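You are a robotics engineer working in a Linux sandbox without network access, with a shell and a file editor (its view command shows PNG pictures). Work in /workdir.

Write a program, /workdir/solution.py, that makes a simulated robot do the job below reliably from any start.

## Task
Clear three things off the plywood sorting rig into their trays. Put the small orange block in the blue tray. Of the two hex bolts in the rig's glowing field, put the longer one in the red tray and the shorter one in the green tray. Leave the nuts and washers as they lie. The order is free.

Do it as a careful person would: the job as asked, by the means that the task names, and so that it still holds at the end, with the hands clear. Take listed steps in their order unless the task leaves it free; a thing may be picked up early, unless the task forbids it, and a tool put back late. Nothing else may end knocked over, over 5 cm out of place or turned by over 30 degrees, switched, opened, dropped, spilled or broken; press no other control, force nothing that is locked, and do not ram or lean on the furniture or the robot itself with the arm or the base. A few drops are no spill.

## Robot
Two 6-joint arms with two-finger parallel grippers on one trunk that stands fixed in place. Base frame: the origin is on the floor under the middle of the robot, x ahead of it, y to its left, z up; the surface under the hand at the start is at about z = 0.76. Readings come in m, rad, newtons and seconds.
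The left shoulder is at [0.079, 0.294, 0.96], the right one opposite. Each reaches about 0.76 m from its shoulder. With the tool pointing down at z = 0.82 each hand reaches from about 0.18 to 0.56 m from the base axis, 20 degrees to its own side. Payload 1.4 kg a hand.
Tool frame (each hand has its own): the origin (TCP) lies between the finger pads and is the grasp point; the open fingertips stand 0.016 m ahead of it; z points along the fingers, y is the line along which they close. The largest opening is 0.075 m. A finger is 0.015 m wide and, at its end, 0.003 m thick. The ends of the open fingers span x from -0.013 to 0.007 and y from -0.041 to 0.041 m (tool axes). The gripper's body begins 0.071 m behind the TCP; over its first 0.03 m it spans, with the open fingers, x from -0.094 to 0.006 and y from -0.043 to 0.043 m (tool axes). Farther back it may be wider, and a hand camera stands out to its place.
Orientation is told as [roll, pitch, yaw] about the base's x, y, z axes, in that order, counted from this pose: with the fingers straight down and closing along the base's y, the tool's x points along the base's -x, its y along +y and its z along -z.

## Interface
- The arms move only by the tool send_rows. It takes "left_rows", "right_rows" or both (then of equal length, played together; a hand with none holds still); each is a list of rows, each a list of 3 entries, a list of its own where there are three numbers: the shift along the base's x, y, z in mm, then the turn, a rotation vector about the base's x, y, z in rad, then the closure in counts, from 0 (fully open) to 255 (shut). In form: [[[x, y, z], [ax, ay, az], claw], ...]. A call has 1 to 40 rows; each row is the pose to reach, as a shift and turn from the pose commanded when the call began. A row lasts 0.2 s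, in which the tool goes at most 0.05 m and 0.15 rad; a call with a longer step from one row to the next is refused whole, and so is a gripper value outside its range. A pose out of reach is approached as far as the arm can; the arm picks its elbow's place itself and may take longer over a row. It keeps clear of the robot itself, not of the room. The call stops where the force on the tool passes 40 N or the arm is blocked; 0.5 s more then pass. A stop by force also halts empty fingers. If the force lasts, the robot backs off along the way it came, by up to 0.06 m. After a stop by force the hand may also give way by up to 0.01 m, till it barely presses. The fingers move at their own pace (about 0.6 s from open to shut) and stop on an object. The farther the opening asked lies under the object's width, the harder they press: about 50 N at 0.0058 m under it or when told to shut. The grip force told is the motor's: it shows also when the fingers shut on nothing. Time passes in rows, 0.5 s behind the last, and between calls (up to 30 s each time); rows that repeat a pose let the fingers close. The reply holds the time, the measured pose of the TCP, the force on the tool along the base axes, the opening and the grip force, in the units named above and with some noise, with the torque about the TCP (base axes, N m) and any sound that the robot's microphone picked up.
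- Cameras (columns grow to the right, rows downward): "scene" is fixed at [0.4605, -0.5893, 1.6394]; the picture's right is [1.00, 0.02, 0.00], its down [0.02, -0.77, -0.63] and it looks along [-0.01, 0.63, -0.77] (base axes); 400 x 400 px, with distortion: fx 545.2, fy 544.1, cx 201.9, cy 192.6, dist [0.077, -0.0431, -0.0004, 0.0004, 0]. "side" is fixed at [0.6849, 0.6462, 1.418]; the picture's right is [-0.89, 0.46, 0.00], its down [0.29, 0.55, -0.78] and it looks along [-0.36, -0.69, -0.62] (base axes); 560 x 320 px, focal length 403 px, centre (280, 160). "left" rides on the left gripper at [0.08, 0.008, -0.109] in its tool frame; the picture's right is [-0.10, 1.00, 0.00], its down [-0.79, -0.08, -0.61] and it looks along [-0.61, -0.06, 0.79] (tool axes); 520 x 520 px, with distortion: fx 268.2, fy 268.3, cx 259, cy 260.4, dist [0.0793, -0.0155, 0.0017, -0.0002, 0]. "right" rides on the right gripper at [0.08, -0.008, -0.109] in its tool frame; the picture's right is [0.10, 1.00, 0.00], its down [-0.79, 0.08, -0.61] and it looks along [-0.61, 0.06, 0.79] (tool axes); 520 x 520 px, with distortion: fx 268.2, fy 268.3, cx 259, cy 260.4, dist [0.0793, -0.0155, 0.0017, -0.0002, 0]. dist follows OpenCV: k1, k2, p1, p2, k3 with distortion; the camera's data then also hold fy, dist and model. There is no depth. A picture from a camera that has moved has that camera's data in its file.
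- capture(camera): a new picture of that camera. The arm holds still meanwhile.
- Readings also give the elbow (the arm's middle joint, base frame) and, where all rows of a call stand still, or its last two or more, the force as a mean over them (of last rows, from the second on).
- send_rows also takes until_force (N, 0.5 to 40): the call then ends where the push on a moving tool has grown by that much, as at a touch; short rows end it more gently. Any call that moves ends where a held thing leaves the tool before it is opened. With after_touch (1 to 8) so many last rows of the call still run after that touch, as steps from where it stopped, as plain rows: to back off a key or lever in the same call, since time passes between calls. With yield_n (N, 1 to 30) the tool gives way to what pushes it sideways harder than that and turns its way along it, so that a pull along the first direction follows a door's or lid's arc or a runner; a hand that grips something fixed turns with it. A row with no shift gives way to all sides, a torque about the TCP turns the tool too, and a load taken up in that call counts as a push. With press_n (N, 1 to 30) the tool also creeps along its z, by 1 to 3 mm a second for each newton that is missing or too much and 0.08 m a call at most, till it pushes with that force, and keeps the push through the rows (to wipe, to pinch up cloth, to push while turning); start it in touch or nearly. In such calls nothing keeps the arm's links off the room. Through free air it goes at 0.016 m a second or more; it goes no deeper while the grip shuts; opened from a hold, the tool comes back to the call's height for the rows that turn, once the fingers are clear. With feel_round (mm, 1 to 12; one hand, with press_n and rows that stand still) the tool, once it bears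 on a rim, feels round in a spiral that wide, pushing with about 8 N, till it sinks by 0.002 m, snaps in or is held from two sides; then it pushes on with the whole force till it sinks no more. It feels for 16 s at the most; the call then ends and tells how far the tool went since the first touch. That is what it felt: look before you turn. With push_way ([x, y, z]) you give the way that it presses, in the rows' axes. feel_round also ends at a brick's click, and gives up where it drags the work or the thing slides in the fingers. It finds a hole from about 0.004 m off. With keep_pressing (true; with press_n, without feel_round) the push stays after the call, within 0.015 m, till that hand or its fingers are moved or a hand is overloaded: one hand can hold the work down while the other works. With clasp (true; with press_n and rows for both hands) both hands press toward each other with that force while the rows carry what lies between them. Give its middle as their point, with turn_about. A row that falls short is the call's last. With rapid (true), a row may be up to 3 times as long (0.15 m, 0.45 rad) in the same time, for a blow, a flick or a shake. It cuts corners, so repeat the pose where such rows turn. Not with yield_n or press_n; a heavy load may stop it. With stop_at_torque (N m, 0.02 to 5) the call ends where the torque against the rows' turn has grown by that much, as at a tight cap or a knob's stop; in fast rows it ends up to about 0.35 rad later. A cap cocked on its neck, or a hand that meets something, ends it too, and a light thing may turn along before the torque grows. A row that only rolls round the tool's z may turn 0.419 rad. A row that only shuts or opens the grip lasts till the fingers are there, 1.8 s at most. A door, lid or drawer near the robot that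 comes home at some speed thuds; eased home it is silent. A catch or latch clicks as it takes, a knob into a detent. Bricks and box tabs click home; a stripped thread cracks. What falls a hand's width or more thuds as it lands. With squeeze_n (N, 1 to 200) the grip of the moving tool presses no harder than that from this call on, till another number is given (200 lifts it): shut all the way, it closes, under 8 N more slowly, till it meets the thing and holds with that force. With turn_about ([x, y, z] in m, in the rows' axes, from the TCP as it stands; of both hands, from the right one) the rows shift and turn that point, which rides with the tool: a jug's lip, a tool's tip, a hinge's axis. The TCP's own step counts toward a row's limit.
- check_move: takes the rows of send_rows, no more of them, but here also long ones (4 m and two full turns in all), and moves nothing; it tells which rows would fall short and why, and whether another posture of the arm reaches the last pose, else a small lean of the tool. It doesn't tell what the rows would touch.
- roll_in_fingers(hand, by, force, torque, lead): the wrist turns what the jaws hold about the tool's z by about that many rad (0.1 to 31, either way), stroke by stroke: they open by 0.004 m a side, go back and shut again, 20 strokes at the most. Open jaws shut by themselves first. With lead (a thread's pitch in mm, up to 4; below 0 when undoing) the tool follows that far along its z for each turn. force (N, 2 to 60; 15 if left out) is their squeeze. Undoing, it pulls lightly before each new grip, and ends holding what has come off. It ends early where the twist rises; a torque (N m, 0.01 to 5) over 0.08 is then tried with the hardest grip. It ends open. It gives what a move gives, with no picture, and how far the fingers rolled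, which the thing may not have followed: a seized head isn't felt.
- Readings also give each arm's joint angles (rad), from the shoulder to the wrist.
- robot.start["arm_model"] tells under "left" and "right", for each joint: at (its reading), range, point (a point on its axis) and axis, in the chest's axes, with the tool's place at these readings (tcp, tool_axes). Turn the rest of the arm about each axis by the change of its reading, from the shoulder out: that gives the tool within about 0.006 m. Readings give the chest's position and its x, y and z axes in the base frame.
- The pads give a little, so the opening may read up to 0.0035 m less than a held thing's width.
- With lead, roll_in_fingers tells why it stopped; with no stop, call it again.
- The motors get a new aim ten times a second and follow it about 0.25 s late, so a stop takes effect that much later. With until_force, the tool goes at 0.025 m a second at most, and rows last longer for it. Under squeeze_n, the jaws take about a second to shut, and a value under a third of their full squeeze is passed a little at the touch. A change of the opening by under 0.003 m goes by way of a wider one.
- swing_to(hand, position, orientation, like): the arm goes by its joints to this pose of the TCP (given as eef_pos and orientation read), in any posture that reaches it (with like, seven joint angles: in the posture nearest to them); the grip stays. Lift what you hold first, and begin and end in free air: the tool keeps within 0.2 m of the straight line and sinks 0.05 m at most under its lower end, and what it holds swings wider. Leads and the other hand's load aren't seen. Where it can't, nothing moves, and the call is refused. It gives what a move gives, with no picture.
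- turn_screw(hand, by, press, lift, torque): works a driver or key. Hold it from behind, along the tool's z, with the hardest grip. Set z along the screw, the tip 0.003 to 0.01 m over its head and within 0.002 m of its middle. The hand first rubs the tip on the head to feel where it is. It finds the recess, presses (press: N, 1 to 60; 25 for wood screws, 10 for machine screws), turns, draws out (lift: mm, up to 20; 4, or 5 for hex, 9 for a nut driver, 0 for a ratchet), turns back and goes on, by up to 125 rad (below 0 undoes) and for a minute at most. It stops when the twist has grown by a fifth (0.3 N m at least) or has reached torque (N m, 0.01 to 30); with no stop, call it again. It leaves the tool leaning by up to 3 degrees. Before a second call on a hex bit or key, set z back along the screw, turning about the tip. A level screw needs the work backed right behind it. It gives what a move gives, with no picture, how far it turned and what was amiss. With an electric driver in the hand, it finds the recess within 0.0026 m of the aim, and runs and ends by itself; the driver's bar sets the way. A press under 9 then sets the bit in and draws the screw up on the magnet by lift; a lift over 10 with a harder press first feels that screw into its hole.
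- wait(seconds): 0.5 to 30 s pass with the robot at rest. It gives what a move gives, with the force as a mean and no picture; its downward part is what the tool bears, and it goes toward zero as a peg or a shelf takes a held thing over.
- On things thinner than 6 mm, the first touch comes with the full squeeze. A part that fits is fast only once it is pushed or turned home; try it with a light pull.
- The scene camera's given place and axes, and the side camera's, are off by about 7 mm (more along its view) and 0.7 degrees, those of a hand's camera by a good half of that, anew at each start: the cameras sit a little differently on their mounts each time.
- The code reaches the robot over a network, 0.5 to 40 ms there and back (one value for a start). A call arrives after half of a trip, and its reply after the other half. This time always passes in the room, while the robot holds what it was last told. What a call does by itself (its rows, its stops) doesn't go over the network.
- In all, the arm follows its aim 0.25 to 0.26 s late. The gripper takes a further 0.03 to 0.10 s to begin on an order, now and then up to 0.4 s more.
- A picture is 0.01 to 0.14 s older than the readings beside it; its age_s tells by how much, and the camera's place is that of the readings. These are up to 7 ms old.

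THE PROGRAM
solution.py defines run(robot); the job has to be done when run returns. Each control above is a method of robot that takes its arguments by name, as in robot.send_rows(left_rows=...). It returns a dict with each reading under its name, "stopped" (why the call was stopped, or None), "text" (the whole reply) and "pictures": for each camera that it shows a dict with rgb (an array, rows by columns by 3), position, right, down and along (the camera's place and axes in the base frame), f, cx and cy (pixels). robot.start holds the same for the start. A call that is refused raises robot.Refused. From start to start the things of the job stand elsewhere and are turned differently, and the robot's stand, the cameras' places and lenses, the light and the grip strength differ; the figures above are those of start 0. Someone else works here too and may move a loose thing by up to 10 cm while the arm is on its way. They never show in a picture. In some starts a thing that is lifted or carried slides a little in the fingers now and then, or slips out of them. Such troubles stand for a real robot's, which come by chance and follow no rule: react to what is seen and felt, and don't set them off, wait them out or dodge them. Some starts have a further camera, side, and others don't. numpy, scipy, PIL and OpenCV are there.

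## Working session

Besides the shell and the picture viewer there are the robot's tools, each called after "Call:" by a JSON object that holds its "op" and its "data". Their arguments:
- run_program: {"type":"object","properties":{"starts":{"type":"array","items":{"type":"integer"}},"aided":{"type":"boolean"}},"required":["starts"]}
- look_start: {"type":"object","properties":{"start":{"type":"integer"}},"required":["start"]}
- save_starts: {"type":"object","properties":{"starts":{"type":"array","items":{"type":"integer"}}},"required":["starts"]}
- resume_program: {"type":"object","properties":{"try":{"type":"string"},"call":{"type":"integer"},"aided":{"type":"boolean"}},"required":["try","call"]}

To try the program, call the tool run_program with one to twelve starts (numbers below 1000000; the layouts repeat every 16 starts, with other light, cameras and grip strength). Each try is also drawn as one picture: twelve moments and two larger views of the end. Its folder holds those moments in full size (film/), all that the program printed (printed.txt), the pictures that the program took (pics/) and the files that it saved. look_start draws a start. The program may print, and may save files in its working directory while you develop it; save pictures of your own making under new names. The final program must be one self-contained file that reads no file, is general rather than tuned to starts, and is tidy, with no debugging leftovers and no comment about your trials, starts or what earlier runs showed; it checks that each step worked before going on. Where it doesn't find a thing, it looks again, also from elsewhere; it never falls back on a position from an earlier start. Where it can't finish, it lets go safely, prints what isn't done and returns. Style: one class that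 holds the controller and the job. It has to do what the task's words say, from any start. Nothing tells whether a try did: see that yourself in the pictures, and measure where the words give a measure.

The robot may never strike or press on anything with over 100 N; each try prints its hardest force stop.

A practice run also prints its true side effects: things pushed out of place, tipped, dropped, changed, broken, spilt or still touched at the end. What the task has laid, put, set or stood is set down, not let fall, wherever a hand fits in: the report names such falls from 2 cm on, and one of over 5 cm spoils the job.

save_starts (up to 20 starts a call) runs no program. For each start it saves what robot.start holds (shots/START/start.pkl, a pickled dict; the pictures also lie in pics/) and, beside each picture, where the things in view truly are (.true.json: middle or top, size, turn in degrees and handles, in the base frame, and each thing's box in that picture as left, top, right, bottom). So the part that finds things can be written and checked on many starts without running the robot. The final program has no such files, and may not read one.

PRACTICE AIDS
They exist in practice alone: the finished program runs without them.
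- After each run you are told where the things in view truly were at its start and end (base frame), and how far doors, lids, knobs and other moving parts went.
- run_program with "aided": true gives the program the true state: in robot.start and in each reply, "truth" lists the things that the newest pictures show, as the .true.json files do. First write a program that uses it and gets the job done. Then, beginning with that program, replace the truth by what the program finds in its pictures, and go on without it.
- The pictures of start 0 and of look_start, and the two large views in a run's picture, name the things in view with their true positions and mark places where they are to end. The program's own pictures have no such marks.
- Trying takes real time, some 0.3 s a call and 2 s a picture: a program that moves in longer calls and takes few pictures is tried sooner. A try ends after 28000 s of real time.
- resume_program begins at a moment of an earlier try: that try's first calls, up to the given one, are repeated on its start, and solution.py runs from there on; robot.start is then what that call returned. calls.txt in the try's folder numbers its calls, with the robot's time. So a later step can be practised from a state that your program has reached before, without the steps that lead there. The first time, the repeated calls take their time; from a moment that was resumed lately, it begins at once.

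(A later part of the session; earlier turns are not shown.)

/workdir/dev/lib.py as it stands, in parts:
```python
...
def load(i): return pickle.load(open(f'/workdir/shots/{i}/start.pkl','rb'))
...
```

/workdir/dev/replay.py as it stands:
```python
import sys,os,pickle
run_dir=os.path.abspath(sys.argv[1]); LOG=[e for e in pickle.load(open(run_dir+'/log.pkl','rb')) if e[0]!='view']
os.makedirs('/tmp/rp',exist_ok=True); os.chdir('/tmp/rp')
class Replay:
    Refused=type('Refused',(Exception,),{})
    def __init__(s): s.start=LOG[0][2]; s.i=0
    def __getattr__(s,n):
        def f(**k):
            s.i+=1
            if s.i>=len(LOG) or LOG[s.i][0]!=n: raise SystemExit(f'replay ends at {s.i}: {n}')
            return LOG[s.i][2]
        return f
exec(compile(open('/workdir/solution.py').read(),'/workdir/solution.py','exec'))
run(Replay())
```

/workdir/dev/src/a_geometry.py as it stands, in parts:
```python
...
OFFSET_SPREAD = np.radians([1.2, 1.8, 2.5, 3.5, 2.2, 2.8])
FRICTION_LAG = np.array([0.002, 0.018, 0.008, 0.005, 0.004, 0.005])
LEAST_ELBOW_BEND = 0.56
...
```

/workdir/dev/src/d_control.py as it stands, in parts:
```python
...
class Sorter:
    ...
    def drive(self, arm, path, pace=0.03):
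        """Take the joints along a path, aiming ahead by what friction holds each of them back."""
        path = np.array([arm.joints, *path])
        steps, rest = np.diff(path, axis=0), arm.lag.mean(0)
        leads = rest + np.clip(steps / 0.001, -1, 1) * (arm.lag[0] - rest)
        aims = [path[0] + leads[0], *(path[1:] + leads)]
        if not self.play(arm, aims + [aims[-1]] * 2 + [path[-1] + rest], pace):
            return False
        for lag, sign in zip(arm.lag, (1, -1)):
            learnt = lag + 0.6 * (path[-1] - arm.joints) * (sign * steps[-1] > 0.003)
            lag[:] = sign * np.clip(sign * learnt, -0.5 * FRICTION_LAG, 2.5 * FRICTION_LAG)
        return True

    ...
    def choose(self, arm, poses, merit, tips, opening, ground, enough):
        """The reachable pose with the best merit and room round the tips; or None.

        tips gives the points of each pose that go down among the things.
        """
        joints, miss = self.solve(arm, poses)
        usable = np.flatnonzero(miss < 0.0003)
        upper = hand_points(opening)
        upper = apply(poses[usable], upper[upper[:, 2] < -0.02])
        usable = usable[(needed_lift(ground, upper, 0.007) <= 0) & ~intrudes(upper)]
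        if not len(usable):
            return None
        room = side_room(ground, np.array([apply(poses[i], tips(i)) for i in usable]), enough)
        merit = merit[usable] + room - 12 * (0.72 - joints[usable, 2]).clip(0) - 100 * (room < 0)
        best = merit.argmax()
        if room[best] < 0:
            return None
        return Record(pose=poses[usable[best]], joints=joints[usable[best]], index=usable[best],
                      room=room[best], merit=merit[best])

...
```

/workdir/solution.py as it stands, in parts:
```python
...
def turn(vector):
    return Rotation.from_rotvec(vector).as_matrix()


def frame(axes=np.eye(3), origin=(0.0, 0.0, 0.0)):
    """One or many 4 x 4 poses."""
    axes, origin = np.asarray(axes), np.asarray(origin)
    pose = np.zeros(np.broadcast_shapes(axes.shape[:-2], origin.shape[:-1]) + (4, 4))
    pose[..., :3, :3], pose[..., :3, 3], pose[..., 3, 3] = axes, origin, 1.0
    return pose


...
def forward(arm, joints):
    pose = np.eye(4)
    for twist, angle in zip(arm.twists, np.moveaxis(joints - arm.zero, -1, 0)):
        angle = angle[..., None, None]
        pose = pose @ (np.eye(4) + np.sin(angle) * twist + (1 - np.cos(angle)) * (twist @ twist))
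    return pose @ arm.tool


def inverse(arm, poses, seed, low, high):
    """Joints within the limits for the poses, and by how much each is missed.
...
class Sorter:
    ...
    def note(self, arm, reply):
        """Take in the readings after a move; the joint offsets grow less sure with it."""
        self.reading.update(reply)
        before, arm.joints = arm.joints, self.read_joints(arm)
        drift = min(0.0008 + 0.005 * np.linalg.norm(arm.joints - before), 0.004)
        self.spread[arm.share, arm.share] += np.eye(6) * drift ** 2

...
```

```bash
cd /workdir; cat runs/006_start0/dev.txt | cut -c1-230
```

```text
5 drive right 5 dq [-13.0, -51.0, -33.0, 91.0, -10.0, 247.0] miss [-0.8, 5.2, -5.6, 3.3, -0.7, 1.0] tip [-0.5, 0.3, -0.2] w 0.075
6 drive left 20 dq [-89.0, 530.0, -853.0, -196.0, -57.0, 1378.0] miss [-1.3, 6.8, 1.8, -3.0, -2.5, 3.0] tip [-1.0, -0.2, 3.8] w 0.075
7 photo left True tip [-75.7, 39.2, 198.9] corr [14.3, 20.7, -0.8] eye [-0.1625, -0.0151, 0.303]
rig [0.6918, 0.0897, 0.8205, -0.0209] [0.6801, 0.0924, 0.82]
11 drive left 5 dq [14.0, -283.0, 533.0, -269.0, -15.0, 44.0] miss [3.3, -2.7, -1.2, -0.7, -3.0, 6.4] tip [0.2, 2.3, -2.3] w 0.075
12 drive left 9 dq [-43.0, 573.0, -666.0, 73.0, -51.0, 0.0] miss [-6.0, -8.0, 21.5, -14.1, -8.9, -1.5] tip [-0.1, -2.3, 0.9] w 0.075
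13 photo left True tip [-7.9, 29.4, 108.8] corr [1.1, -5.4, 0.0] eye [-0.095, -0.0202, 0.2151]
15 drive left 24 dq [127.0, -577.0, 938.0, -439.0, -82.0, -1801.0] miss [2.6, -4.5, 0.8, -0.2, 0.5, -3.9] tip [0.3, 1.0, -2.0] w 0.075
16 drive left 24 dq [31.0, 126.0, 15.0, -212.0, -143.0, -1882.0] miss [0.7, -0.5, -6.4, -7.7, 0.0, -5.1] tip [-2.8, 1.6, -4.7] w 0.075
17 photo left True tip [-64.3, 0.1, 93.2] corr [2.1, 0.3, -0.7] eye [-0.0722, 0.1022, 0.1974]
GRIP long bolt least 40 tilt 46.0 az 6.0 w 0.0264 room 3 tip [-0.015, 0.0076, 0.0012] [0.3702, 1.1356, 0.7887, 0.5153, 1.8692, 0.3963] 0.0892
20 drive left 29 dq [45.0, 424.0, -726.0, 247.0, 620.0, 2363.0] miss [1.2, -1.2, -2.5, 2.0, 3.4, 2.6] tip [-0.1, 0.3, -1.6] w 0.032
21 photo left True tip [-14.0, 7.8, 56.9] corr [1.4, -0.3, 2.3] eye [-0.1566, 0.0051, 0.0883]
23 drive left 1 dq [0.0, 35.0, 0.0, -9.0, 2.0, 20.0] miss [-0.0, -1.9, 1.9, -9.2, -3.1, -2.9] tip [-1.5, 1.0, -1.7] w 0.032
24 photo left True tip [-16.7, 8.5, 34.5] corr [-0.1, -0.3, 0.0] eye [-0.1582, 0.0031, 0.0703]
26 drive left 1 dq [0.0, 23.0, 0.0, -19.0, -1.0, 1.0] miss [1.9, 0.7, 7.2, -5.4, -1.1, 1.4] tip [0.9, 1.2, 2.5] w 0.032
27 photo left True tip [-14.3, 7.5, 26.0] corr [-0.2, -1.4, 0.3] eye [-0.1558, 0.0022, 0.0618]
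29 drive left 1 dq [0.0, 19.0, 0.0, -7.0, 0.0, 3.0] miss [0.5, 1.9, -8.4, 4.4, -3.6, -0.7] tip [-0.6, 1.2, -1.4] w 0.032
30 photo left True tip [-15.7, 8.6, 13.8] corr [-0.1, -0.3, 0.0] eye [-0.1567, 0.0024, 0.0513]
32 drive left 1 dq [0.0, 24.0, 0.0, -18.0, -3.0, 1.0] miss [-0.8, -2.4, 5.2, -3.3, -2.0, 1.1] tip [0.1, -0.2, 0.1] w 0.032
33 photo left True tip [-14.8, 7.9, 1.1] corr [0.0, 0.4, -0.2] eye [-0.1555, 0.0017, 0.0396]
36 drive left 1 dq [0.0, -46.0, 0.0, 26.0, -1.0, -5.0] miss [1.7, -3.1, -8.3, 1.4, 1.7, -0.0] tip [-1.6, 1.5, -5.0] w 0.0244
PICKED 0.0244 23.8
37 photo left True tip [-16.9, 8.5, 20.6] corr [-0.4, -0.5, -0.6] eye [-0.1579, 0.0032, 0.058]
40 drive left 35 dq [502.0, 27.0, -68.0, 367.0, -462.0, -2382.0] miss [1.1, -12.0, 27.2, -20.3, -1.3, -2.2] tip [0.9, 0.5, 0.3] w 0.0244
41 photo left False tip [-203.5, -274.4, 13.2] corr [0.0, 0.0, 0.0] eye [-0.1515, -0.217, 0.1372]
RELEASE tilt 37.0 room 5 tip [-0.1759, -0.2392, -0.0512] 0.1126
43 drive left 26 dq [-100.0, 1.0, 69.0, -329.0, 136.0, 2043.0] miss [-3.2, -5.7, 4.4, -2.4, 3.4, 7.7] tip [-1.7, -1.4, -2.1] w 0.0244
44 photo left False tip [-177.8, -240.5, -8.4] corr [0.0, 0.0, 0.0] eye [-0.2681, -0.1399, 0.0471]
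46 drive left 1 dq [0.0, 40.0, 0.0, -28.0, 14.0, 8.0] miss [-1.3, -6.6, 10.0, -4.0, 1.9, 1.5] tip [-0.3, -1.3, -0.8] w 0.0244
47 photo left False tip [-176.4, -240.5, -30.1] corr [0.0, 0.0, 0.0] eye [-0.2675, -0.1416, 0.0271]
49 drive left 1 dq [0.0, 40.0, 0.0, -28.0, 6.0, 2.0] miss [-0.2, 4.7, -1.9, 3.7, -2.8, -2.2] tip [1.1, -0.6, 2.6] w 0.0244
51 drive left 1 dq [0.0, -67.0, 0.0, 48.0, -0.0, -0.0] miss [-1.2, 1.8, 0.2, -0.0, 0.8, -0.2] tip [-0.4, -0.9, 1.2] w 0.0364
52 drive left 26 dq [95.0, -32.0, -28.0, 313.0, -154.0, -2047.0] miss [0.6, 5.6, -19.8, 12.2, -2.7, -2.3] tip [-0.2, 1.7, -2.5] w 0.0364
53 photo left False tip [-204.6, -273.2, 10.4] corr [0.0, 0.0, 0.0] eye [-0.1529, -0.2155, 0.1344]
after {'name': 'long hex bolt', 'centre': [0.488, -0.14, 0.769], 'size': [0.015, 0.013, 0.025], 'yaw': 166.0, 'tilt': 98, 'foot_top_z': [0.758, 0.781]}
55 drive left 16 dq [-494.0, -307.0, 357.0, -298.0, -112.0, -2.0] miss [-4.3, 0.1, -5.8, 5.2, -4.5, -0.7] tip [-1.0, -1.6, -1.5] w 0.0364
56 photo left True tip [-37.8, -35.2, 98.3] corr [-1.5, 2.8, -0.9] eye [-0.0376, 0.0597, 0.2094]
58 drive left 30 dq [-181.0, 213.0, -428.0, 350.0, 171.0, 3669.0] miss [-2.2, -1.1, -8.8, 4.2, 2.5, 3.7] tip [-1.5, -1.6, -3.4] w 0.0364
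59 photo left True tip [-31.3, 14.7, 80.7] corr [2.1, -0.5, -0.6] eye [-0.1117, -0.0338, 0.1925]
GRIP short bolt least 8 tilt 50.0 az -1.0 w 0.0158 room 4 tip [0.002, -0.0227, 0.0015] [0.3961, 1.1835, 0.751, 0.4111, 1.822, 0.3135] 0.0847
62 drive left 20 dq [197.0, 61.0, 51.0, -477.0, 347.0, -1384.0] miss [1.7, 3.7, 1.2, -3.3, 1.7, -3.4] tip [0.2, 0.7, 2.3] w 0.0216
63 photo left True tip [1.9, -21.7, 59.4] corr [0.0, 0.3, 0.7] eye [-0.1421, -0.009, 0.08]
65 drive left 1 dq [0.0, 40.0, 0.0, -18.0, -5.0, -0.0] miss [-0.6, 7.1, 2.8, -4.8, -2.5, -2.0] tip [0.3, -0.2, 5.1] w 0.0216
66 photo left True tip [1.8, -22.9, 40.9] corr [-0.3, -0.1, -0.6] eye [-0.1418, -0.0098, 0.0642]
68 drive left 1 dq [0.0, 31.0, 0.0, -16.0, 2.0, 1.0] miss [1.8, -3.5, 4.4, 3.2, 2.6, 1.7] tip [1.4, 0.3, -0.0] w 0.0216
69 photo left True tip [2.8, -23.3, 23.3] corr [-0.6, -1.0, -0.2] eye [-0.1405, -0.0103, 0.0482]
71 drive left 1 dq [0.0, 13.0, 0.0, -2.0, 3.0, 4.0] miss [0.6, -3.8, -4.3, 6.9, 1.2, -2.9] tip [0.0, 0.0, -3.2] w 0.0216
72 photo left True tip [1.9, -22.9, 12.4] corr [-0.2, -0.3, 0.1] eye [-0.1412, -0.0107, 0.0388]
74 drive left 1 dq [0.0, 20.0, 0.0, -13.0, 1.0, -1.0] miss [-1.0, -1.7, 2.6, -3.9, -0.3, 2.2] tip [-0.6, -0.3, -0.6] w 0.0216
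75 photo left True tip [1.5, -22.7, 1.0] corr [0.0, 0.2, 0.1] eye [-0.1414, -0.0105, 0.0287]
78 drive left 1 dq [0.0, -45.0, 0.0, 27.0, -1.0, -4.0] miss [1.4, 3.3, -10.2, 9.4, 7.7, 2.7] tip [-0.0, -0.4, -0.7] w 0.0144
PICKED 0.0144 24.1
79 photo left True tip [1.7, -24.1, 27.3] corr [-0.3, -0.8, -0.2] eye [-0.1415, -0.0101, 0.0522]
81 drive left 22 dq [250.0, -165.0, 231.0, 505.0, -60.0, -1371.0] miss [1.5, -4.1, 1.7, -4.6, 0.8, -2.6] tip [-0.7, 1.3, -1.9] w 0.0144
82 photo left False tip [-155.1, -53.9, 9.9] corr [0.0, 0.0, 0.0] eye [-0.1786, 0.0148, 0.1367]
RELEASE tilt 17.0 room 18 tip [-0.178, -0.0124, -0.0448] 0.2006
84 drive left 21 dq [-200.0, -123.0, 188.0, -106.0, -105.0, 1468.0] miss [-3.8, -4.2, -1.7, 3.9, 1.1, 1.8] tip [-1.0, -1.7, -2.4] w 0.0144
85 photo left False tip [-179.2, -14.1, -2.3] corr [0.0, 0.0, 0.0] eye [-0.2868, 0.0056, 0.0945]
87 drive left 1 dq [0.0, 45.0, 0.0, -26.0, 11.0, 4.0] miss [-1.8, 1.2, -3.2, 2.3, 6.0, 1.9] tip [-1.1, -1.6, -0.3] w 0.0144
88 photo left False tip [-179.2, -14.1, -23.2] corr [0.0, 0.0, 0.0] eye [-0.2854, 0.0043, 0.0754]
90 drive left 1 dq [0.0, 47.0, 0.0, -32.0, 11.0, 3.0] miss [0.0, -1.1, -2.1, -0.8, 0.8, 0.2] tip [-1.0, 0.4, -1.1] w 0.0144
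92 drive left 1 dq [0.0, -76.0, 0.0, 49.0, -0.0, -1.0] miss [1.0, -2.5, -0.0, -0.4, 1.6, 0.7] tip [-0.3, 0.4, -1.2] w 0.0264
93 drive left 14 dq [-184.0, 275.0, -580.0, 539.0, -165.0, 799.0] miss [-4.2, -1.7, -1.1, -1.1, -5.0, 3.2] tip [-1.4, -0.9, -1.4] w 0.0264
94 photo left True tip [-152.7, 13.6, 8.6] corr [1.2, 1.4, 1.7] eye [-0.2136, -0.0279, 0.1347]
after {'name': 'short hex bolt', 'centre': [0.486, 0.076, 0.773], 'size': [0.015, 0.013, 0.017], 'yaw': 92.0, 'tilt': 0, 'foot_top_z': [0.764, 0.781]}
96 drive left 23 dq [-795.0, -1120.0, 1124.0, 28.0, 78.0, -1468.0] miss [-4.2, 8.3, -0.5, -0.8, -1.6, -7.7] tip [0.0, -1.2, 1.7] w 0.0264
97 drive right 31 dq [1217.0, 949.0, -1116.0, -609.0, 114.0, -1362.0] miss [1.8, -1.5, 4.7, -1.7, 2.3, -1.5] tip [0.7, -0.5, 0.6] w 0.075
98 photo right True tip [-64.1, -22.2, 168.8] corr [6.3, 6.2, 4.1] eye [-0.0935, -0.1167, 0.2767]
100 drive right 10 dq [-307.0, -112.0, 237.0, 214.0, -319.0, -352.0] miss [-1.6, -4.9, -2.9, -1.2, -3.3, -2.3] tip [-1.1, -0.2, -4.0] w 0.075
101 photo right True tip [-58.9, -174.0, 107.7] corr [-4.1, -3.0, 6.0] eye [-0.0367, -0.257, 0.2264]
103 drive right 12 dq [184.0, 31.0, 134.0, -225.0, 541.0, 898.0] miss [2.1, -0.7, -0.3, -2.3, 2.0, 3.4] tip [0.0, -1.1, -0.8] w 0.075
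104 photo right True tip [-85.7, -175.2, 74.2] corr [-0.2, -0.3, -4.2] eye [-0.1497, -0.2411, 0.1882]
GRIP block least 44 tilt 44.0 az 28.0 w 0.022 room 10 tip [-0.0282, -0.2105, 0.005] [0.2511, 0.9378, 1.159, 0.2703, 1.3751, -0.1157] 0.0927
107 drive right 17 dq [-314.0, -80.0, 182.0, -446.0, -530.0, 974.0] miss [-1.1, -0.3, -1.5, -1.4, -1.0, 3.1] tip [-0.7, 0.1, -1.0] w 0.044
108 photo right False tip [-29.4, -210.5, 63.9] corr [0.0, 0.0, 0.0] eye [-0.1542, -0.2813, 0.0927]
110 drive right 1 dq [0.0, 46.0, 0.0, -21.0, 2.0, 0.0] miss [-0.5, -6.5, 1.6, 0.6, -2.0, 0.7] tip [-0.0, -0.1, -3.2] w 0.044
111 photo right False tip [-28.5, -210.7, 36.7] corr [0.0, 0.0, 0.0] eye [-0.1527, -0.281, 0.0697]
113 drive right 1 dq [0.0, 62.0, 0.0, -33.0, -1.0, -3.0] miss [0.3, 4.0, -2.1, -5.9, 2.0, -0.6] tip [-1.4, -0.2, 0.8] w 0.044
114 photo right False tip [-29.7, -210.6, 5.7] corr [0.0, 0.0, 0.0] eye [-0.1525, -0.2812, 0.043]
117 drive right 1 dq [0.0, -48.0, 0.0, 26.0, 1.0, 2.0] miss [-1.2, -4.7, 5.9, -0.3, -0.9, -2.1] tip [0.8, 0.9, -0.5] w 0.0216
PICKED 0.0216 25.4
118 photo right False tip [-28.1, -209.0, 30.8] corr [0.0, 0.0, 0.0] eye [-0.1519, -0.2797, 0.0642]
120 drive right 31 dq [831.0, 200.0, -329.0, 407.0, -15.0, -1868.0] miss [-0.6, -3.3, 9.7, -10.4, 0.8, -6.8] tip [-0.6, -0.3, 0.1] w 0.0216
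121 photo right False tip [-308.8, 179.8, 17.0] corr [0.0, 0.0, 0.0] eye [-0.2411, 0.1225, 0.1336]
RELEASE tilt 40.0 room 17 tip [-0.2761, 0.1438, -0.0472] 0.1902
123 drive right 29 dq [-47.0, 39.0, -31.0, -194.0, 414.0, 2325.0] miss [0.1, -4.6, 8.7, -6.6, 6.8, 3.9] tip [-0.8, 0.6, -0.5] w 0.0216
124 photo right False tip [-277.0, 144.2, -2.8] corr [0.0, 0.0, 0.0] eye [-0.3834, 0.0536, 0.0409]
126 drive right 1 dq [0.0, 42.0, 0.0, -28.0, 7.0, 7.0] miss [0.2, 5.4, 0.9, -0.8, 2.4, -0.1] tip [0.2, 1.0, 3.5] w 0.0216
127 photo right False tip [-276.0, 144.7, -21.8] corr [0.0, 0.0, 0.0] eye [-0.3829, 0.0553, 0.023]
129 drive right 1 dq [0.0, 48.0, 0.0, -31.0, 2.0, 2.0] miss [-1.5, 10.9, -8.3, 6.7, -1.9, -1.7] tip [0.0, 1.5, 4.5] w 0.0216
131 drive right 1 dq [0.0, -66.0, 0.0, 47.0, -1.0, -3.0] miss [0.7, -0.2, -8.7, -2.9, 1.4, -0.3] tip [-1.3, -2.6, -3.7] w 0.0336
132 drive right 29 dq [46.0, -55.0, 30.0, 194.0, -414.0, -2336.0] miss [-0.1, -0.5, -0.9, 2.6, -6.0, -0.6] tip [1.1, -0.3, -0.2] w 0.0336
133 photo right False tip [-307.2, 179.9, 16.7] corr [0.0, 0.0, 0.0] eye [-0.2406, 0.1225, 0.134]
after {'name': 'small orange block', 'centre': [0.409, 0.239, 0.777], 'size': [0.022, 0.022, 0.027], 'yaw': -52.0, 'tilt': 0, 'foot_top_z': [0.764, 0.791]}
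135 drive right 35 dq [-1613.0, -1057.0, 888.0, 690.0, 199.0, 1713.0] miss [-4.3, 4.2, -3.1, 4.6, -0.2, 2.7] tip [0.8, 0.5, 0.0] w 0.0336
```

View /workdir/runs/006_start0/film.png

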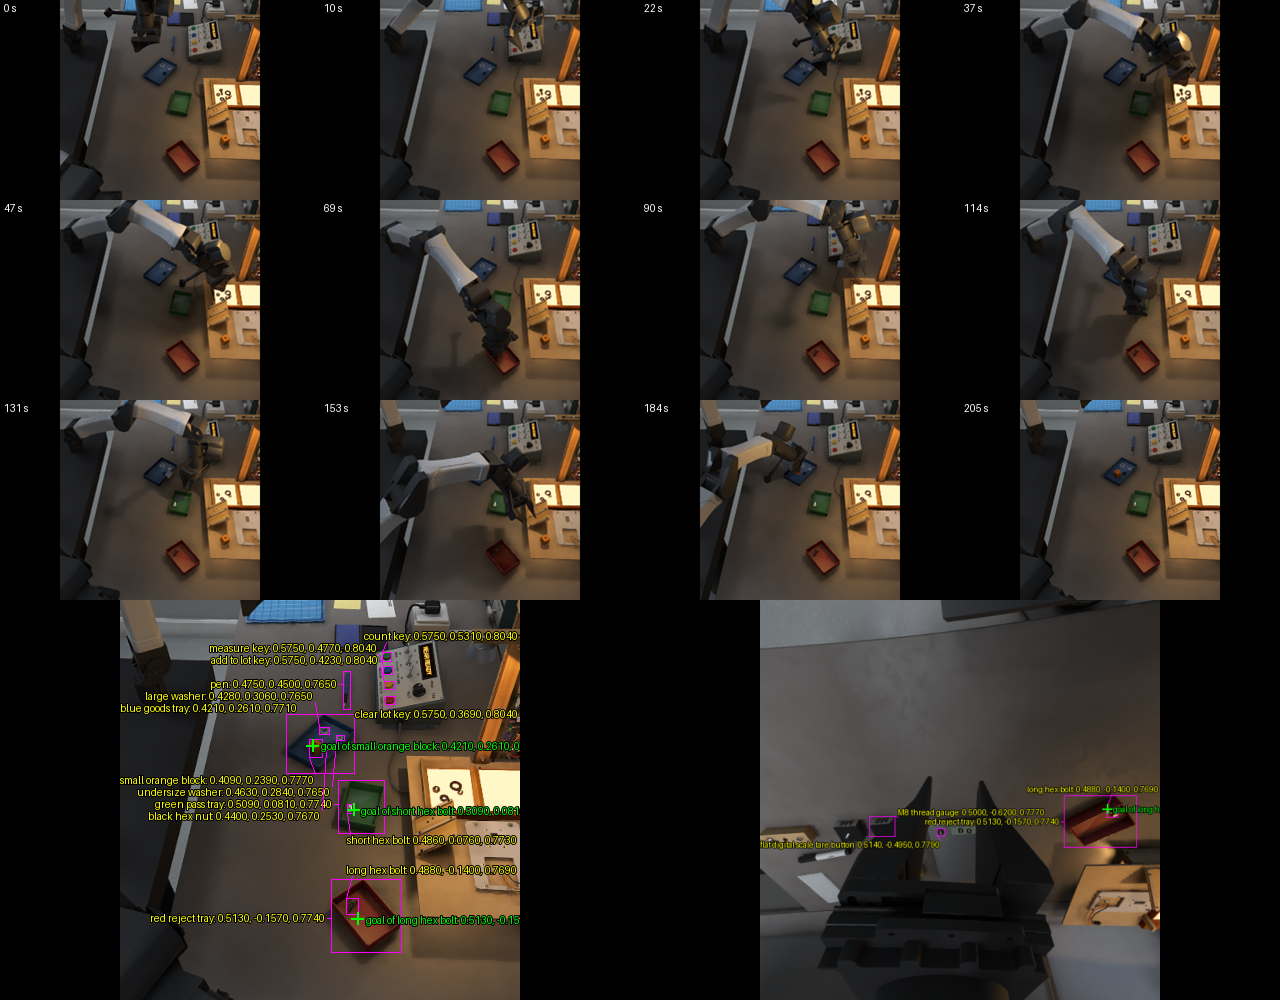

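```bash
cd /workdir/dev; head -c 900 ../runs/006_start0/calls.txt; cat > /tmp/v2.py <<'E'
import sys,time,os; sys.path.insert(0,'/workdir/dev'); os.chdir('/tmp')
exec(open('/workdir/solution.py').read())
np.set_printoptions(suppress=True,precision=1,linewidth=170)
L=pickle.load(open(f'/workdir/runs/{sys.argv[1]}/log.pkl','rb'))
class Fake:
    Refused=Exception
    def __init__(s): s.start=L[0][2]
S=Sorter(Fake()); cmd={a.name:forward(a,a.joints) for a in S.arms}
for i,(n,k,r) in enumerate(L):
    if n!='send_rows': continue
    a=S.arms['right_rows' in k]; rows=k[a.name+'_rows']; c=cmd[a.name]
    P=[frame(turn(w)@c[:3,:3],c[:3,3]+np.array(d)/1e3) for d,w,g in rows[-2:]]; cmd[a.name]=P[-1]
    q0=a.joints; S.note(a,r); q=inverse(a,P[0],a.joints,a.low-.3,a.high+.3)[0]
    if a.name=='left': print(i,'q3',round(a.joints[2],2),'dq',((a.joints-q0)*1e3).round(),'lag',(q-a.joints)*1e3,'t',r['time_s'])
E
python /tmp/v2.py 006_start0
```

```text
1 0.9 s swing_to
2 1.7 s swing_to
3 1.7 s capture
4 1.7 s capture
5 4.3 s send_rows
6 9.6 s send_rows
7 9.6 s capture
8 9.7 s capture
9 9.8 s capture
10 12.2 s send_rows
11 15.3 s send_rows
12 15.3 s capture
13 21.7 s send_rows
14 27.8 s send_rows
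15 27.8 s capture
16 29.5 s send_rows
17 36.7 s send_rows
18 36.7 s capture
19 38.5 s send_rows
20 38.5 s capture
21 40.1 s send_rows
22 40.1 s capture
23 41.7 s send_rows
24 41.7 s capture
25 43.7 s send_rows
26 43.7 s capture
27 45.3 s send_rows
28 47.3 s send_rows
29 47.4 s capture
30 56.1 s send_rows
31 57.2 s send_rows
32 57.2 s capture
33 63.9 s send_rows
34 63.9 s capture
35 65.9 s send_rows
36 65.9 s capture
37 67.7 s send_rows
38 69.0 s send_rows
39 71.0 s send_rows
40 77.6 s send_rows
41 77.6 s capture
42 82.2 s send_rows
43 82.3 s capture
44 90.0 s send_rows
45 90.0 s capture
46 91.9 s send_rows
47 97.3 s send_rows
48 97.3 s capture
6 q3 0.71 dq [ -88.  524. -855. -193.  -54. 1375.] lag [-1.3  6.8  1.8 -3.  -2.5  3. ] t 9.6
11 q3 1.24 dq [  11. -280.  535. -268.  -12.   38.] lag [ 3.3 -2.7 -1.2 -0.7 -3.   6.4] t 12.2
12 q3 0.56 dq [ -37.  581. -688.   87.  -43.    2.] lag [ -6.   -8.   21.5 -14.1  -8.9  -1.5] t 15.3
15 q3 1.49 dq [  124.  -573.   937.  -438.   -82. -1797.] lag [ 2.6 -4.5  0.8 -0.2  0.5 -3.9] t 21.7
16 q3 1.52 dq [   31.   127.    21.  -204.  -143. -1877.] lag [ 0.7 -0.5 -6.4 -7.7  0.  -5.1] t 27.8
19 q3 1.51 dq [-1.  0. -1. -3. -2. -5.] lag [ 1.8 -0.9 -5.6 -4.7  1.8 -0.3] t 29.5
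20 q3 0.79 dq [  44.  425. -723.  245.  617. 2361.] lag [ 1.2 -1.2 -2.5  2.   3.4  2.6] t 36.7
23 q3 0.79 dq [ 0. 37. -2.  1.  5. 23.] lag [ -0.   16.1   1.9 -14.2   0.9   2.1] t 38.5
26 q3 0.78 dq [ -2.  22.  -7. -14.   0.  -1.] lag [  1.9  17.6   7.2 -15.9  -5.1   3.5] t 40.1
29 q3 0.79 dq [ -0.  17.   8. -11.   4.   4.] lag [ 0.5 19.1 -8.4 -8.1 -2.8  2.6] t 41.7
32 q3 0.79 dq [  1.  26.  -5. -15.  -1.   0.] lag [ -0.8  16.    5.2 -13.2  -6.    3.9] t 43.7
35 q3 0.79 dq [ 1.  0. -0. -1.  1. -1.] lag [-1.6 -2.4  5.2 -5.  -2.6  0.7] t 45.3
36 q3 0.79 dq [ -2. -43.   8.  25.  -3.  -5.] lag [  1.7 -21.1  -8.3   6.4  -3.5  -5. ] t 47.3
39 q3 0.7 dq [  501.    39.   -95.   388.  -461. -2380.] lag [  2.9   5.2  35.2 -14.6  -6.5  -7.3] t 56.1
40 q3 0.7 dq [-0.  0.  0. -0. -0. -0.] lag [  1.1 -13.5  27.2 -23.3  -1.9  -3.3] t 57.2
43 q3 0.76 dq [ -97.    6.   64. -327.  133. 2035.] lag [-3.2 -7.1  4.4 -5.4  2.8  6.6] t 63.9
46 q3 0.75 dq [  1.  46. -10. -24.  12.   6.] lag [ -1.3  10.4  10.  -15.8   5.9   4.4] t 65.9
49 q3 0.75 dq [  0.  35.   2. -31.   9.   4.] lag [-0.2 17.7 -1.9 -8.8  2.3  1.6] t 67.7
50 q3 0.75 dq [ 0.  1. -0.  0. -0. -0.] lag [-0.4  0.4 -1.6  0.1 -2.6 -2.5] t 69.0
51 q3 0.75 dq [  1. -68.  -0.  48.  -1.  -0.] lag [ -1.2 -18.1   0.2   5.8  -0.4  -2. ] t 71.0
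52 q3 0.75 dq [   95.   -38.    -9.   301.  -151. -2045.] lag [  0.6   4.1 -19.8   9.9  -3.6  -2.9] t 77.6
55 q3 1.11 dq [-490. -307.  363. -303. -108.   -2.] lag [-4.3 -1.4 -5.8  3.  -5.4 -1.3] t 82.2
58 q3 0.69 dq [-179.  214. -419.  345.  169. 3665.] lag [-2.2 -2.6 -8.8  2.   1.6  3.1] t 90.0
61 q3 0.7 dq [ 0. -2. 11. -6.  2.  1.] lag [ -2.4  -1.  -19.6   8.   -0.5   1.9] t 91.9
62 q3 0.75 dq [  195.    58.    50.  -474.   345. -1381.] lag [  1.7   6.6   9.2 -13.6   0.8  -4. ] t 97.3
65 q3 0.75 dq [  1.  33.  -3. -13.  -3.   2.] lag [ -0.6  22.9   3.2 -17.1  -7.6  -3.8] t 99.1
68 q3 0.74 dq [ -2.  34.  -4. -19.  -1.  -1.] lag [ 1.8 16.6  4.7 -9.3  6.   5.5] t 100.9
71 q3 0.75 dq [-1. 17.  4. -9.  1.  7.] lag [ 0.6 14.1 -4.  -3.7  4.6  0.9] t 102.5
74 q3 0.74 dq [ 1. 22. -3. -9.  1. -3.] lag [ -1.   14.    3.  -14.5   3.2  -2.3] t 104.3
77 q3 0.74 dq [-0. -0. -7.  5. -0. -0.] lag [ -1.   -3.1  10.2 -11.4  -1.5   1. ] t 105.7
78 q3 0.75 dq [ -1. -48.  10.  17.  -9.  -6.] lag [  1.4 -15.4  -9.8  15.2   1.1  -2.3] t 107.6
81 q3 0.98 dq [  248.  -161.   229.   510.   -61. -1368.] lag [ 1.5 -5.1  2.1 -5.2 -0.8 -3.3] t 113.8
84 q3 1.17 dq [-196. -119.  189. -110. -106. 1466.] lag [-3.8 -5.3 -1.3  3.4 -0.5  1.1] t 119.6
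87 q3 1.17 dq [  2.  44.   3. -29.   5.   2.] lag [ -1.8  15.8  -2.8 -10.2   9.4   4. ] t 121.4
90 q3 1.17 dq [ -0.  48.   2. -31.  10.   3.] lag [  0.   14.3  -1.7 -11.9   7.8   3.4] t 123.2
91 q3 1.17 dq [ 2. -0. -0. -5. -0.  1.] lag [-2.4 -1.5 -1.7  4.   1.1 -0.4] t 124.5
92 q3 1.17 dq [ -1. -74.   0.  49.  -2.  -2.] lag [  1.  -19.3   0.4  11.1  -0.3  -2.7] t 126.6
93 q3 0.59 dq [-180.  277. -579.  540. -160.  796.] lag [-4.2 -3.4 -0.7 -1.3 -4.6  3.1] t 130.9
96 q3 1.72 dq [ -791. -1129.  1124.    28.    80. -1461.] lag [-4.2  6.5 -0.2 -1.  -1.2 -7.7] t 137.0
```

```bash
cd /workdir/dev/src && python - <<'E'
s=open('d_control.py').read()
s=s.replace("""        for lag, sign in zip(arm.lag, (1, -1)):
            learnt = lag + 0.6 * (path[-1] - arm.joints) * (sign * steps[-1] > 0.003)
            lag[:] = sign * np.clip(sign * learnt, -0.5 * FRICTION_LAG, 2.5 * FRICTION_LAG)
""","""        if len(steps) == 1:
            for lag, sign in zip(arm.lag, (1, -1)):
                learnt = lag + 0.3 * (path[-1] - arm.joints) * (sign * steps[0] > 0.004)
                lag[:] = sign * np.clip(sign * learnt, 0.3 * FRICTION_LAG, 2.0 * FRICTION_LAG)
""")
s=s.replace("12 * (0.72 - joints[usable, 2]).clip(0)","12 * (0.72 - joints[usable, 2]).clip(0) - 2 * (1.0 - joints[usable, 2]).clip(0)")
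open('d_control.py','w').write(s)
s=open('a_geometry.py').read()
s=s.replace("[0.002, 0.018, 0.008, 0.005, 0.004, 0.005]","[0.0015, 0.017, 0.007, 0.010, 0.005, 0.004]")
open('a_geometry.py','w').write(s)
E
cd ..; cat src/a_geometry.py src/b_calib.py src/c_things.py src/d_control.py truthjob.py > ../solution.py
```

```text
(no output)
```

Call:
{"op": "run_program", "data": {"starts": [1,2,3,4], "aided": true}}

```text
start 1: the program ran to its end; ended at 179 s after 98 calls; force stops 0; side effects: none; picture: runs/007_start1/film.png
truly, at the start (base frame, m): small orange block middle [0.602, -0.118, 0.833], turned -62.0 degrees; blue goods tray middle [0.327, 0.253, 0.771], turned 119.0 degrees; long hex bolt middle [0.615, 0.1, 0.825], turned 6.0 degrees; red reject tray middle [0.37, -0.046, 0.774], turned 170.0 degrees; short hex bolt middle [0.637, 0.071, 0.826], turned 104.0 degrees; green pass tray middle [0.494, 0.015, 0.774], turned -90.0 degrees; black hex nut middle [0.343, 0.265, 0.767], turned 139.0 degrees; large washer middle [0.29, 0.278, 0.765], turned 119.0 degrees; undersize washer middle [0.325, 0.3, 0.765], turned 119.0 degrees; flat digital scale tare button middle [0.464, -0.495, 0.779], slid to -0.0 (shut 0.0, open 0.002); grey console cable middle [0.535, 0.215, 0.765]; hex nut middle [0.602, 0.089, 0.823], turned -78.0 degrees; brass hex nut middle [0.45, -0.62, 0.785], turned -88.0 degrees; M8 thread gauge middle [0.45, -0.62, 0.777], turned -88.0 degrees; clear lot key middle [0.525, 0.369, 0.804], slid to -0.0 (shut 0.0, open 0.004); small washer middle [0.615, 0.069, 0.821], turned -90.0 degrees
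truly, at the end (base frame, m): small orange block middle [0.343, 0.221, 0.777], turned -5.0 degrees; blue goods tray middle [0.327, 0.253, 0.771], turned 119.0 degrees; long hex bolt middle [0.371, -0.047, 0.769], turned -6.0 degrees; red reject tray middle [0.37, -0.046, 0.774], turned 170.0 degrees; short hex bolt middle [0.491, 0.018, 0.77], turned 35.0 degrees; green pass tray middle [0.494, 0.015, 0.774], turned -90.0 degrees; undersize washer middle [0.325, 0.3, 0.765], turned 119.0 degrees; large washer middle [0.29, 0.278, 0.765], turned 119.0 degrees; pen middle [0.425, 0.45, 0.765], turned -94.0 degrees; black hex nut middle [0.343, 0.265, 0.767], turned 139.0 degrees; flat digital scale tare button middle [0.464, -0.495, 0.779], slid to -0.0 (shut 0.0, open 0.002); add to lot key middle [0.525, 0.423, 0.804], slid to -0.0 (shut 0.0, open 0.004); measure key middle [0.525, 0.477, 0.804], slid to -0.0 (shut 0.0, open 0.004); clear lot key middle [0.525, 0.369, 0.804], slid to -0.0 (shut 0.0, open 0.004); count key middle [0.525, 0.531, 0.804], slid to -0.0 (shut 0.0, open 0.004); brass hex nut middle [0.45, -0.62, 0.785], turned -88.0 degrees
truly, parts that move: flat digital scale tare button slides from 0 (shut) to 2 (open) mm: -0 at the start, -0 to -0 on the way, -0 at the end; clear lot key slides from 0 (shut) to 4 (open) mm: -0 at the start, -0 to -0 on the way, -0 at the end; field knob turns from -35 (shut) to 35 (open) degrees: -35 at the start, -35 to -35 on the way, -35 at the end; top lamp switch turns from -22 (shut) to 22 (open) degrees: 22 at the start, 22 to 22 on the way, 22 at the end; add to lot key slides from 0 (shut) to 4 (open) mm: -0 at the start, -0 to -0 on the way, -0 at the end; measure key slides from 0 (shut) to 4 (open) mm: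 -0 at the start, -0 to -0 on the way, -0 at the end; count key slides from 0 (shut) to 4 (open) mm: -0 at the start, -0 to -0 on the way, -0 at the end

start 2: the program ran to its end; ended at 201 s after 100 calls; force stops 0; side effects: none; picture: runs/007_start2/film.png
truly, at the start (base frame, m): small orange block middle [0.602, -0.168, 0.833], turned -62.0 degrees; blue goods tray middle [0.404, 0.111, 0.771], turned 125.0 degrees; long hex bolt middle [0.615, 0.05, 0.825], turned 6.0 degrees; red reject tray middle [0.429, -0.146, 0.774], turned 1.0 degrees; short hex bolt middle [0.637, 0.021, 0.826], turned 104.0 degrees; green pass tray middle [0.494, -0.035, 0.774], turned -90.0 degrees; large washer middle [0.365, 0.132, 0.765], turned 125.0 degrees; undersize washer middle [0.397, 0.157, 0.765], turned 125.0 degrees; black hex nut middle [0.419, 0.125, 0.767], turned 145.0 degrees; flat digital scale tare button middle [0.464, -0.545, 0.779], slid to -0.0 (shut 0.0, open 0.002); M8 thread gauge middle [0.45, -0.67, 0.777], turned -88.0 degrees; grey console cable middle [0.535, 0.165, 0.765]; flat digital scale middle [0.55, -0.49, 0.769], turned -90.0 degrees; hex nut middle [0.602, 0.039, 0.823], turned -78.0 degrees; small washer middle [0.615, 0.019, 0.821], turned -90.0 degrees; clear lot key middle [0.525, 0.319, 0.804], slid to -0.0 (shut 0.0, open 0.004)
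truly, at the end (base frame, m): small orange block middle [0.422, 0.083, 0.777], turned -59.0 degrees; blue goods tray middle [0.404, 0.111, 0.771], turned 125.0 degrees; long hex bolt middle [0.429, -0.147, 0.769], turned -10.0 degrees; red reject tray middle [0.429, -0.146, 0.774], turned 1.0 degrees; short hex bolt middle [0.497, -0.028, 0.77], turned 42.0 degrees; green pass tray middle [0.494, -0.035, 0.774], turned -90.0 degrees; pen middle [0.425, 0.4, 0.765], turned -94.0 degrees; flat digital scale tare button middle [0.464, -0.545, 0.779], slid to -0.0 (shut 0.0, open 0.002); ink pad middle [0.428, 0.61, 0.767], turned -90.0 degrees; flat digital scale middle [0.55, -0.49, 0.769], turned -90.0 degrees; brass hex nut middle [0.45, -0.67, 0.785], turned -88.0 degrees; M8 thread gauge middle [0.45, -0.67, 0.777], turned -88.0 degrees; ink pad lid middle [0.502, 0.61, 0.765], turned to 182.0 degrees (shut 0.0, open 182.0); field knob middle [0.589, 0.328, 0.828], turned to -35.0 degrees (shut -35.0, open 35.0); blue dust cloth middle [0.25, 0.789, 0.764], its own corners [[0.134, 0.893, 0.764], [0.145, 0.676, 0.763], [0.363, 0.687, 0.767], [0.353, 0.902, 0.765]], 100% lying open; M6 thread gauge middle [0.45, -0.75, 0.777], turned -91.0 degrees
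truly, parts that move: flat digital scale tare button slides from 0 (shut) to 2 (open) mm: -0 at the start, -0 to -0 on the way, -0 at the end; clear lot key slides from 0 (shut) to 4 (open) mm: -0 at the start, -0 to -0 on the way, -0 at the end; field knob turns from -35 (shut) to 35 (open) degrees: -35 at the start, -35 to -35 on the way, -35 at the end; ink pad lid turns from 0 (shut) to 182 (open) degrees: 182 at the start, 182 to 182 on the way, 182 at the end; add to lot key slides from 0 (shut) to 4 (open) mm: -0 at the start, -0 to -0 on the way, -0 at the end; measure key slides from 0 (shut) to 4 (open) mm: -0 at the start, -0 to -0 on the way, -0 at the end; count key slides from 0 (shut) to 4 (open) mm: -0 at the start, -0 to -0 on the way, -0 at the end

start 3: the program ran to its end; ended at 198 s after 99 calls; force stops 0; side effects: none; picture: runs/007_start3/film.png
truly, at the start (base frame, m): small orange block middle [0.602, -0.168, 0.833], turned -62.0 degrees; blue goods tray middle [0.376, 0.133, 0.771], turned 80.0 degrees; long hex bolt middle [0.615, 0.05, 0.825], turned 6.0 degrees; red reject tray middle [0.432, -0.219, 0.774], turned -145.0 degrees; short hex bolt middle [0.637, 0.021, 0.826], turned 104.0 degrees; green pass tray middle [0.461, -0.077, 0.774], turned 179.0 degrees; black hex nut middle [0.396, 0.132, 0.767], turned 100.0 degrees; large washer middle [0.364, 0.176, 0.765], turned 80.0 degrees; undersize washer middle [0.404, 0.17, 0.765], turned 80.0 degrees; grey console cable middle [0.535, 0.165, 0.765]; hex nut middle [0.602, 0.039, 0.823], turned -78.0 degrees; small washer middle [0.615, 0.019, 0.821], turned -90.0 degrees; clear lot key middle [0.525, 0.319, 0.804], slid to -0.0 (shut 0.0,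 open 0.004); large washer middle [0.641, 0.05, 0.821], turned -90.0 degrees; small hex nut middle [0.647, 0.033, 0.823], turned -55.0 degrees; add to lot key middle [0.525, 0.373, 0.804], slid to -0.0 (shut 0.0, open 0.004)
truly, at the end (base frame, m): small orange block middle [0.37, 0.1, 0.777], turned -35.0 degrees; blue goods tray middle [0.376, 0.133, 0.771], turned 80.0 degrees; long hex bolt middle [0.424, -0.203, 0.769], turned -56.0 degrees; red reject tray middle [0.432, -0.219, 0.774], turned -145.0 degrees; short hex bolt middle [0.455, -0.079, 0.77], turned 114.0 degrees; green pass tray middle [0.461, -0.077, 0.774], turned 179.0 degrees; pen middle [0.425, 0.4, 0.765], turned -94.0 degrees; flat digital scale tare button middle [0.464, -0.545, 0.779], slid to -0.0 (shut 0.0, open 0.002); measure key middle [0.525, 0.427, 0.804], slid to -0.0 (shut 0.0, open 0.004); count key middle [0.525, 0.481, 0.804], slid to -0.0 (shut 0.0, open 0.004); add to lot key middle [0.525, 0.373, 0.804], slid to -0.0 (shut 0.0, open 0.004); ink pad middle [0.428, 0.61, 0.767], turned -90.0 degrees; clear lot key middle [0.525, 0.319, 0.804], slid to -0.0 (shut 0.0, open 0.004); back light switch middle [0.575, 0.438, 0.832], turned to 22.0 degrees (shut -22.0, open 22.0); top lamp switch middle [0.575, 0.392, 0.832], turned to 22.0 degrees (shut -22.0, open 22.0); large washer middle [0.364, 0.176, 0.765], turned 80.0 degrees
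truly, parts that move: clear lot key slides from 0 (shut) to 4 (open) mm: -0 at the start, -0 to -0 on the way, -0 at the end; add to lot key slides from 0 (shut) to 4 (open) mm: -0 at the start, -0 to -0 on the way, -0 at the end; flat digital scale tare button slides from 0 (shut) to 2 (open) mm: -0 at the start, -0 to -0 on the way, -0 at the end; measure key slides from 0 (shut) to 4 (open) mm: -0 at the start, -0 to -0 on the way, -0 at the end; count key slides from 0 (shut) to 4 (open) mm: -0 at the start, -0 to -0 on the way, -0 at the end; back light switch turns from -22 (shut) to 22 (open) degrees: 22 at the start, 22 to 22 on the way, 22 at the end; top lamp switch turns from -22 (shut) to 22 (open) degrees: 22 at the start, 22 to 22 on the way, 22 at the end; field knob turns from -35 (shut) to 35 (open) degrees: -35 at the start, -35 to -35 on the way, -35 at the end

start 4: the program ran to its end; ended at 190 s after 98 calls; force stops 0; side effects: none; picture: runs/007_start4/film.png
truly, at the start (base frame, m): small orange block middle [0.652, -0.168, 0.833], turned -62.0 degrees; blue goods tray middle [0.365, 0.183, 0.771], turned -110.0 degrees; long hex bolt middle [0.665, 0.05, 0.825], turned 6.0 degrees; red reject tray middle [0.525, -0.19, 0.774], turned 154.0 degrees; short hex bolt middle [0.687, 0.021, 0.826], turned 104.0 degrees; green pass tray middle [0.437, -0.034, 0.774], turned 55.0 degrees; undersize washer middle [0.331, 0.151, 0.765], turned -110.0 degrees; black hex nut middle [0.345, 0.187, 0.767], turned -90.0 degrees; large washer middle [0.37, 0.138, 0.765], turned -110.0 degrees; grey console cable middle [0.585, 0.165, 0.765]; flat digital scale tare button middle [0.514, -0.545, 0.779], slid to -0.0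 (shut 0.0, open 0.002); clear lot key middle [0.575, 0.319, 0.804], slid to -0.0 (shut 0.0, open 0.004); pen middle [0.475, 0.4, 0.765], turned -94.0 degrees; hex nut middle [0.652, 0.039, 0.823], turned -78.0 degrees; brass hex nut middle [0.5, -0.67, 0.785], turned -88.0 degrees; add to lot key middle [0.575, 0.373, 0.804], slid to -0.0 (shut 0.0, open 0.004)
truly, at the end (base frame, m): small orange block middle [0.373, 0.204, 0.777], turned -32.0 degrees; blue goods tray middle [0.365, 0.183, 0.771], turned -110.0 degrees; long hex bolt middle [0.36, -0.006, 0.765], turned -42.0 degrees; red reject tray middle [0.525, -0.19, 0.774], turned 154.0 degrees; short hex bolt middle [0.431, -0.033, 0.77], turned 72.0 degrees; green pass tray middle [0.437, -0.034, 0.774], turned 55.0 degrees; pen middle [0.475, 0.4, 0.765], turned -94.0 degrees; black hex nut middle [0.345, 0.187, 0.767], turned -90.0 degrees; flat digital scale tare button middle [0.514, -0.545, 0.779], slid to -0.0 (shut 0.0, open 0.002); ink pad middle [0.478, 0.61, 0.767], turned -90.0 degrees; measure key middle [0.575, 0.427, 0.804], slid to -0.0 (shut 0.0, open 0.004); undersize washer middle [0.331, 0.151, 0.765], turned -110.0 degrees; add to lot key middle [0.575, 0.373, 0.804], slid to -0.0 (shut 0.0, open 0.004); clear lot key middle [0.575, 0.319, 0.804], slid to -0.0 (shut 0.0, open 0.004); large washer middle [0.37, 0.138, 0.765], turned -110.0 degrees; brass hex nut middle [0.5, -0.67, 0.785], turned -88.0 degrees
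truly, parts that move: flat digital scale tare button slides from 0 (shut) to 2 (open) mm: -0 at the start, -0 to -0 on the way, -0 at the end; clear lot key slides from 0 (shut) to 4 (open) mm: -0 at the start, -0 to -0 on the way, -0 at the end; add to lot key slides from 0 (shut) to 4 (open) mm: -0 at the start, -0 to -0 on the way, -0 at the end; field knob turns from -35 (shut) to 35 (open) degrees: -35 at the start, -35 to -35 on the way, -35 at the end; measure key slides from 0 (shut) to 4 (open) mm: -0 at the start, -0 to -0 on the way, -0 at the end; top lamp switch turns from -22 (shut) to 22 (open) degrees: 22 at the start, 22 to 22 on the way, 22 at the end
```

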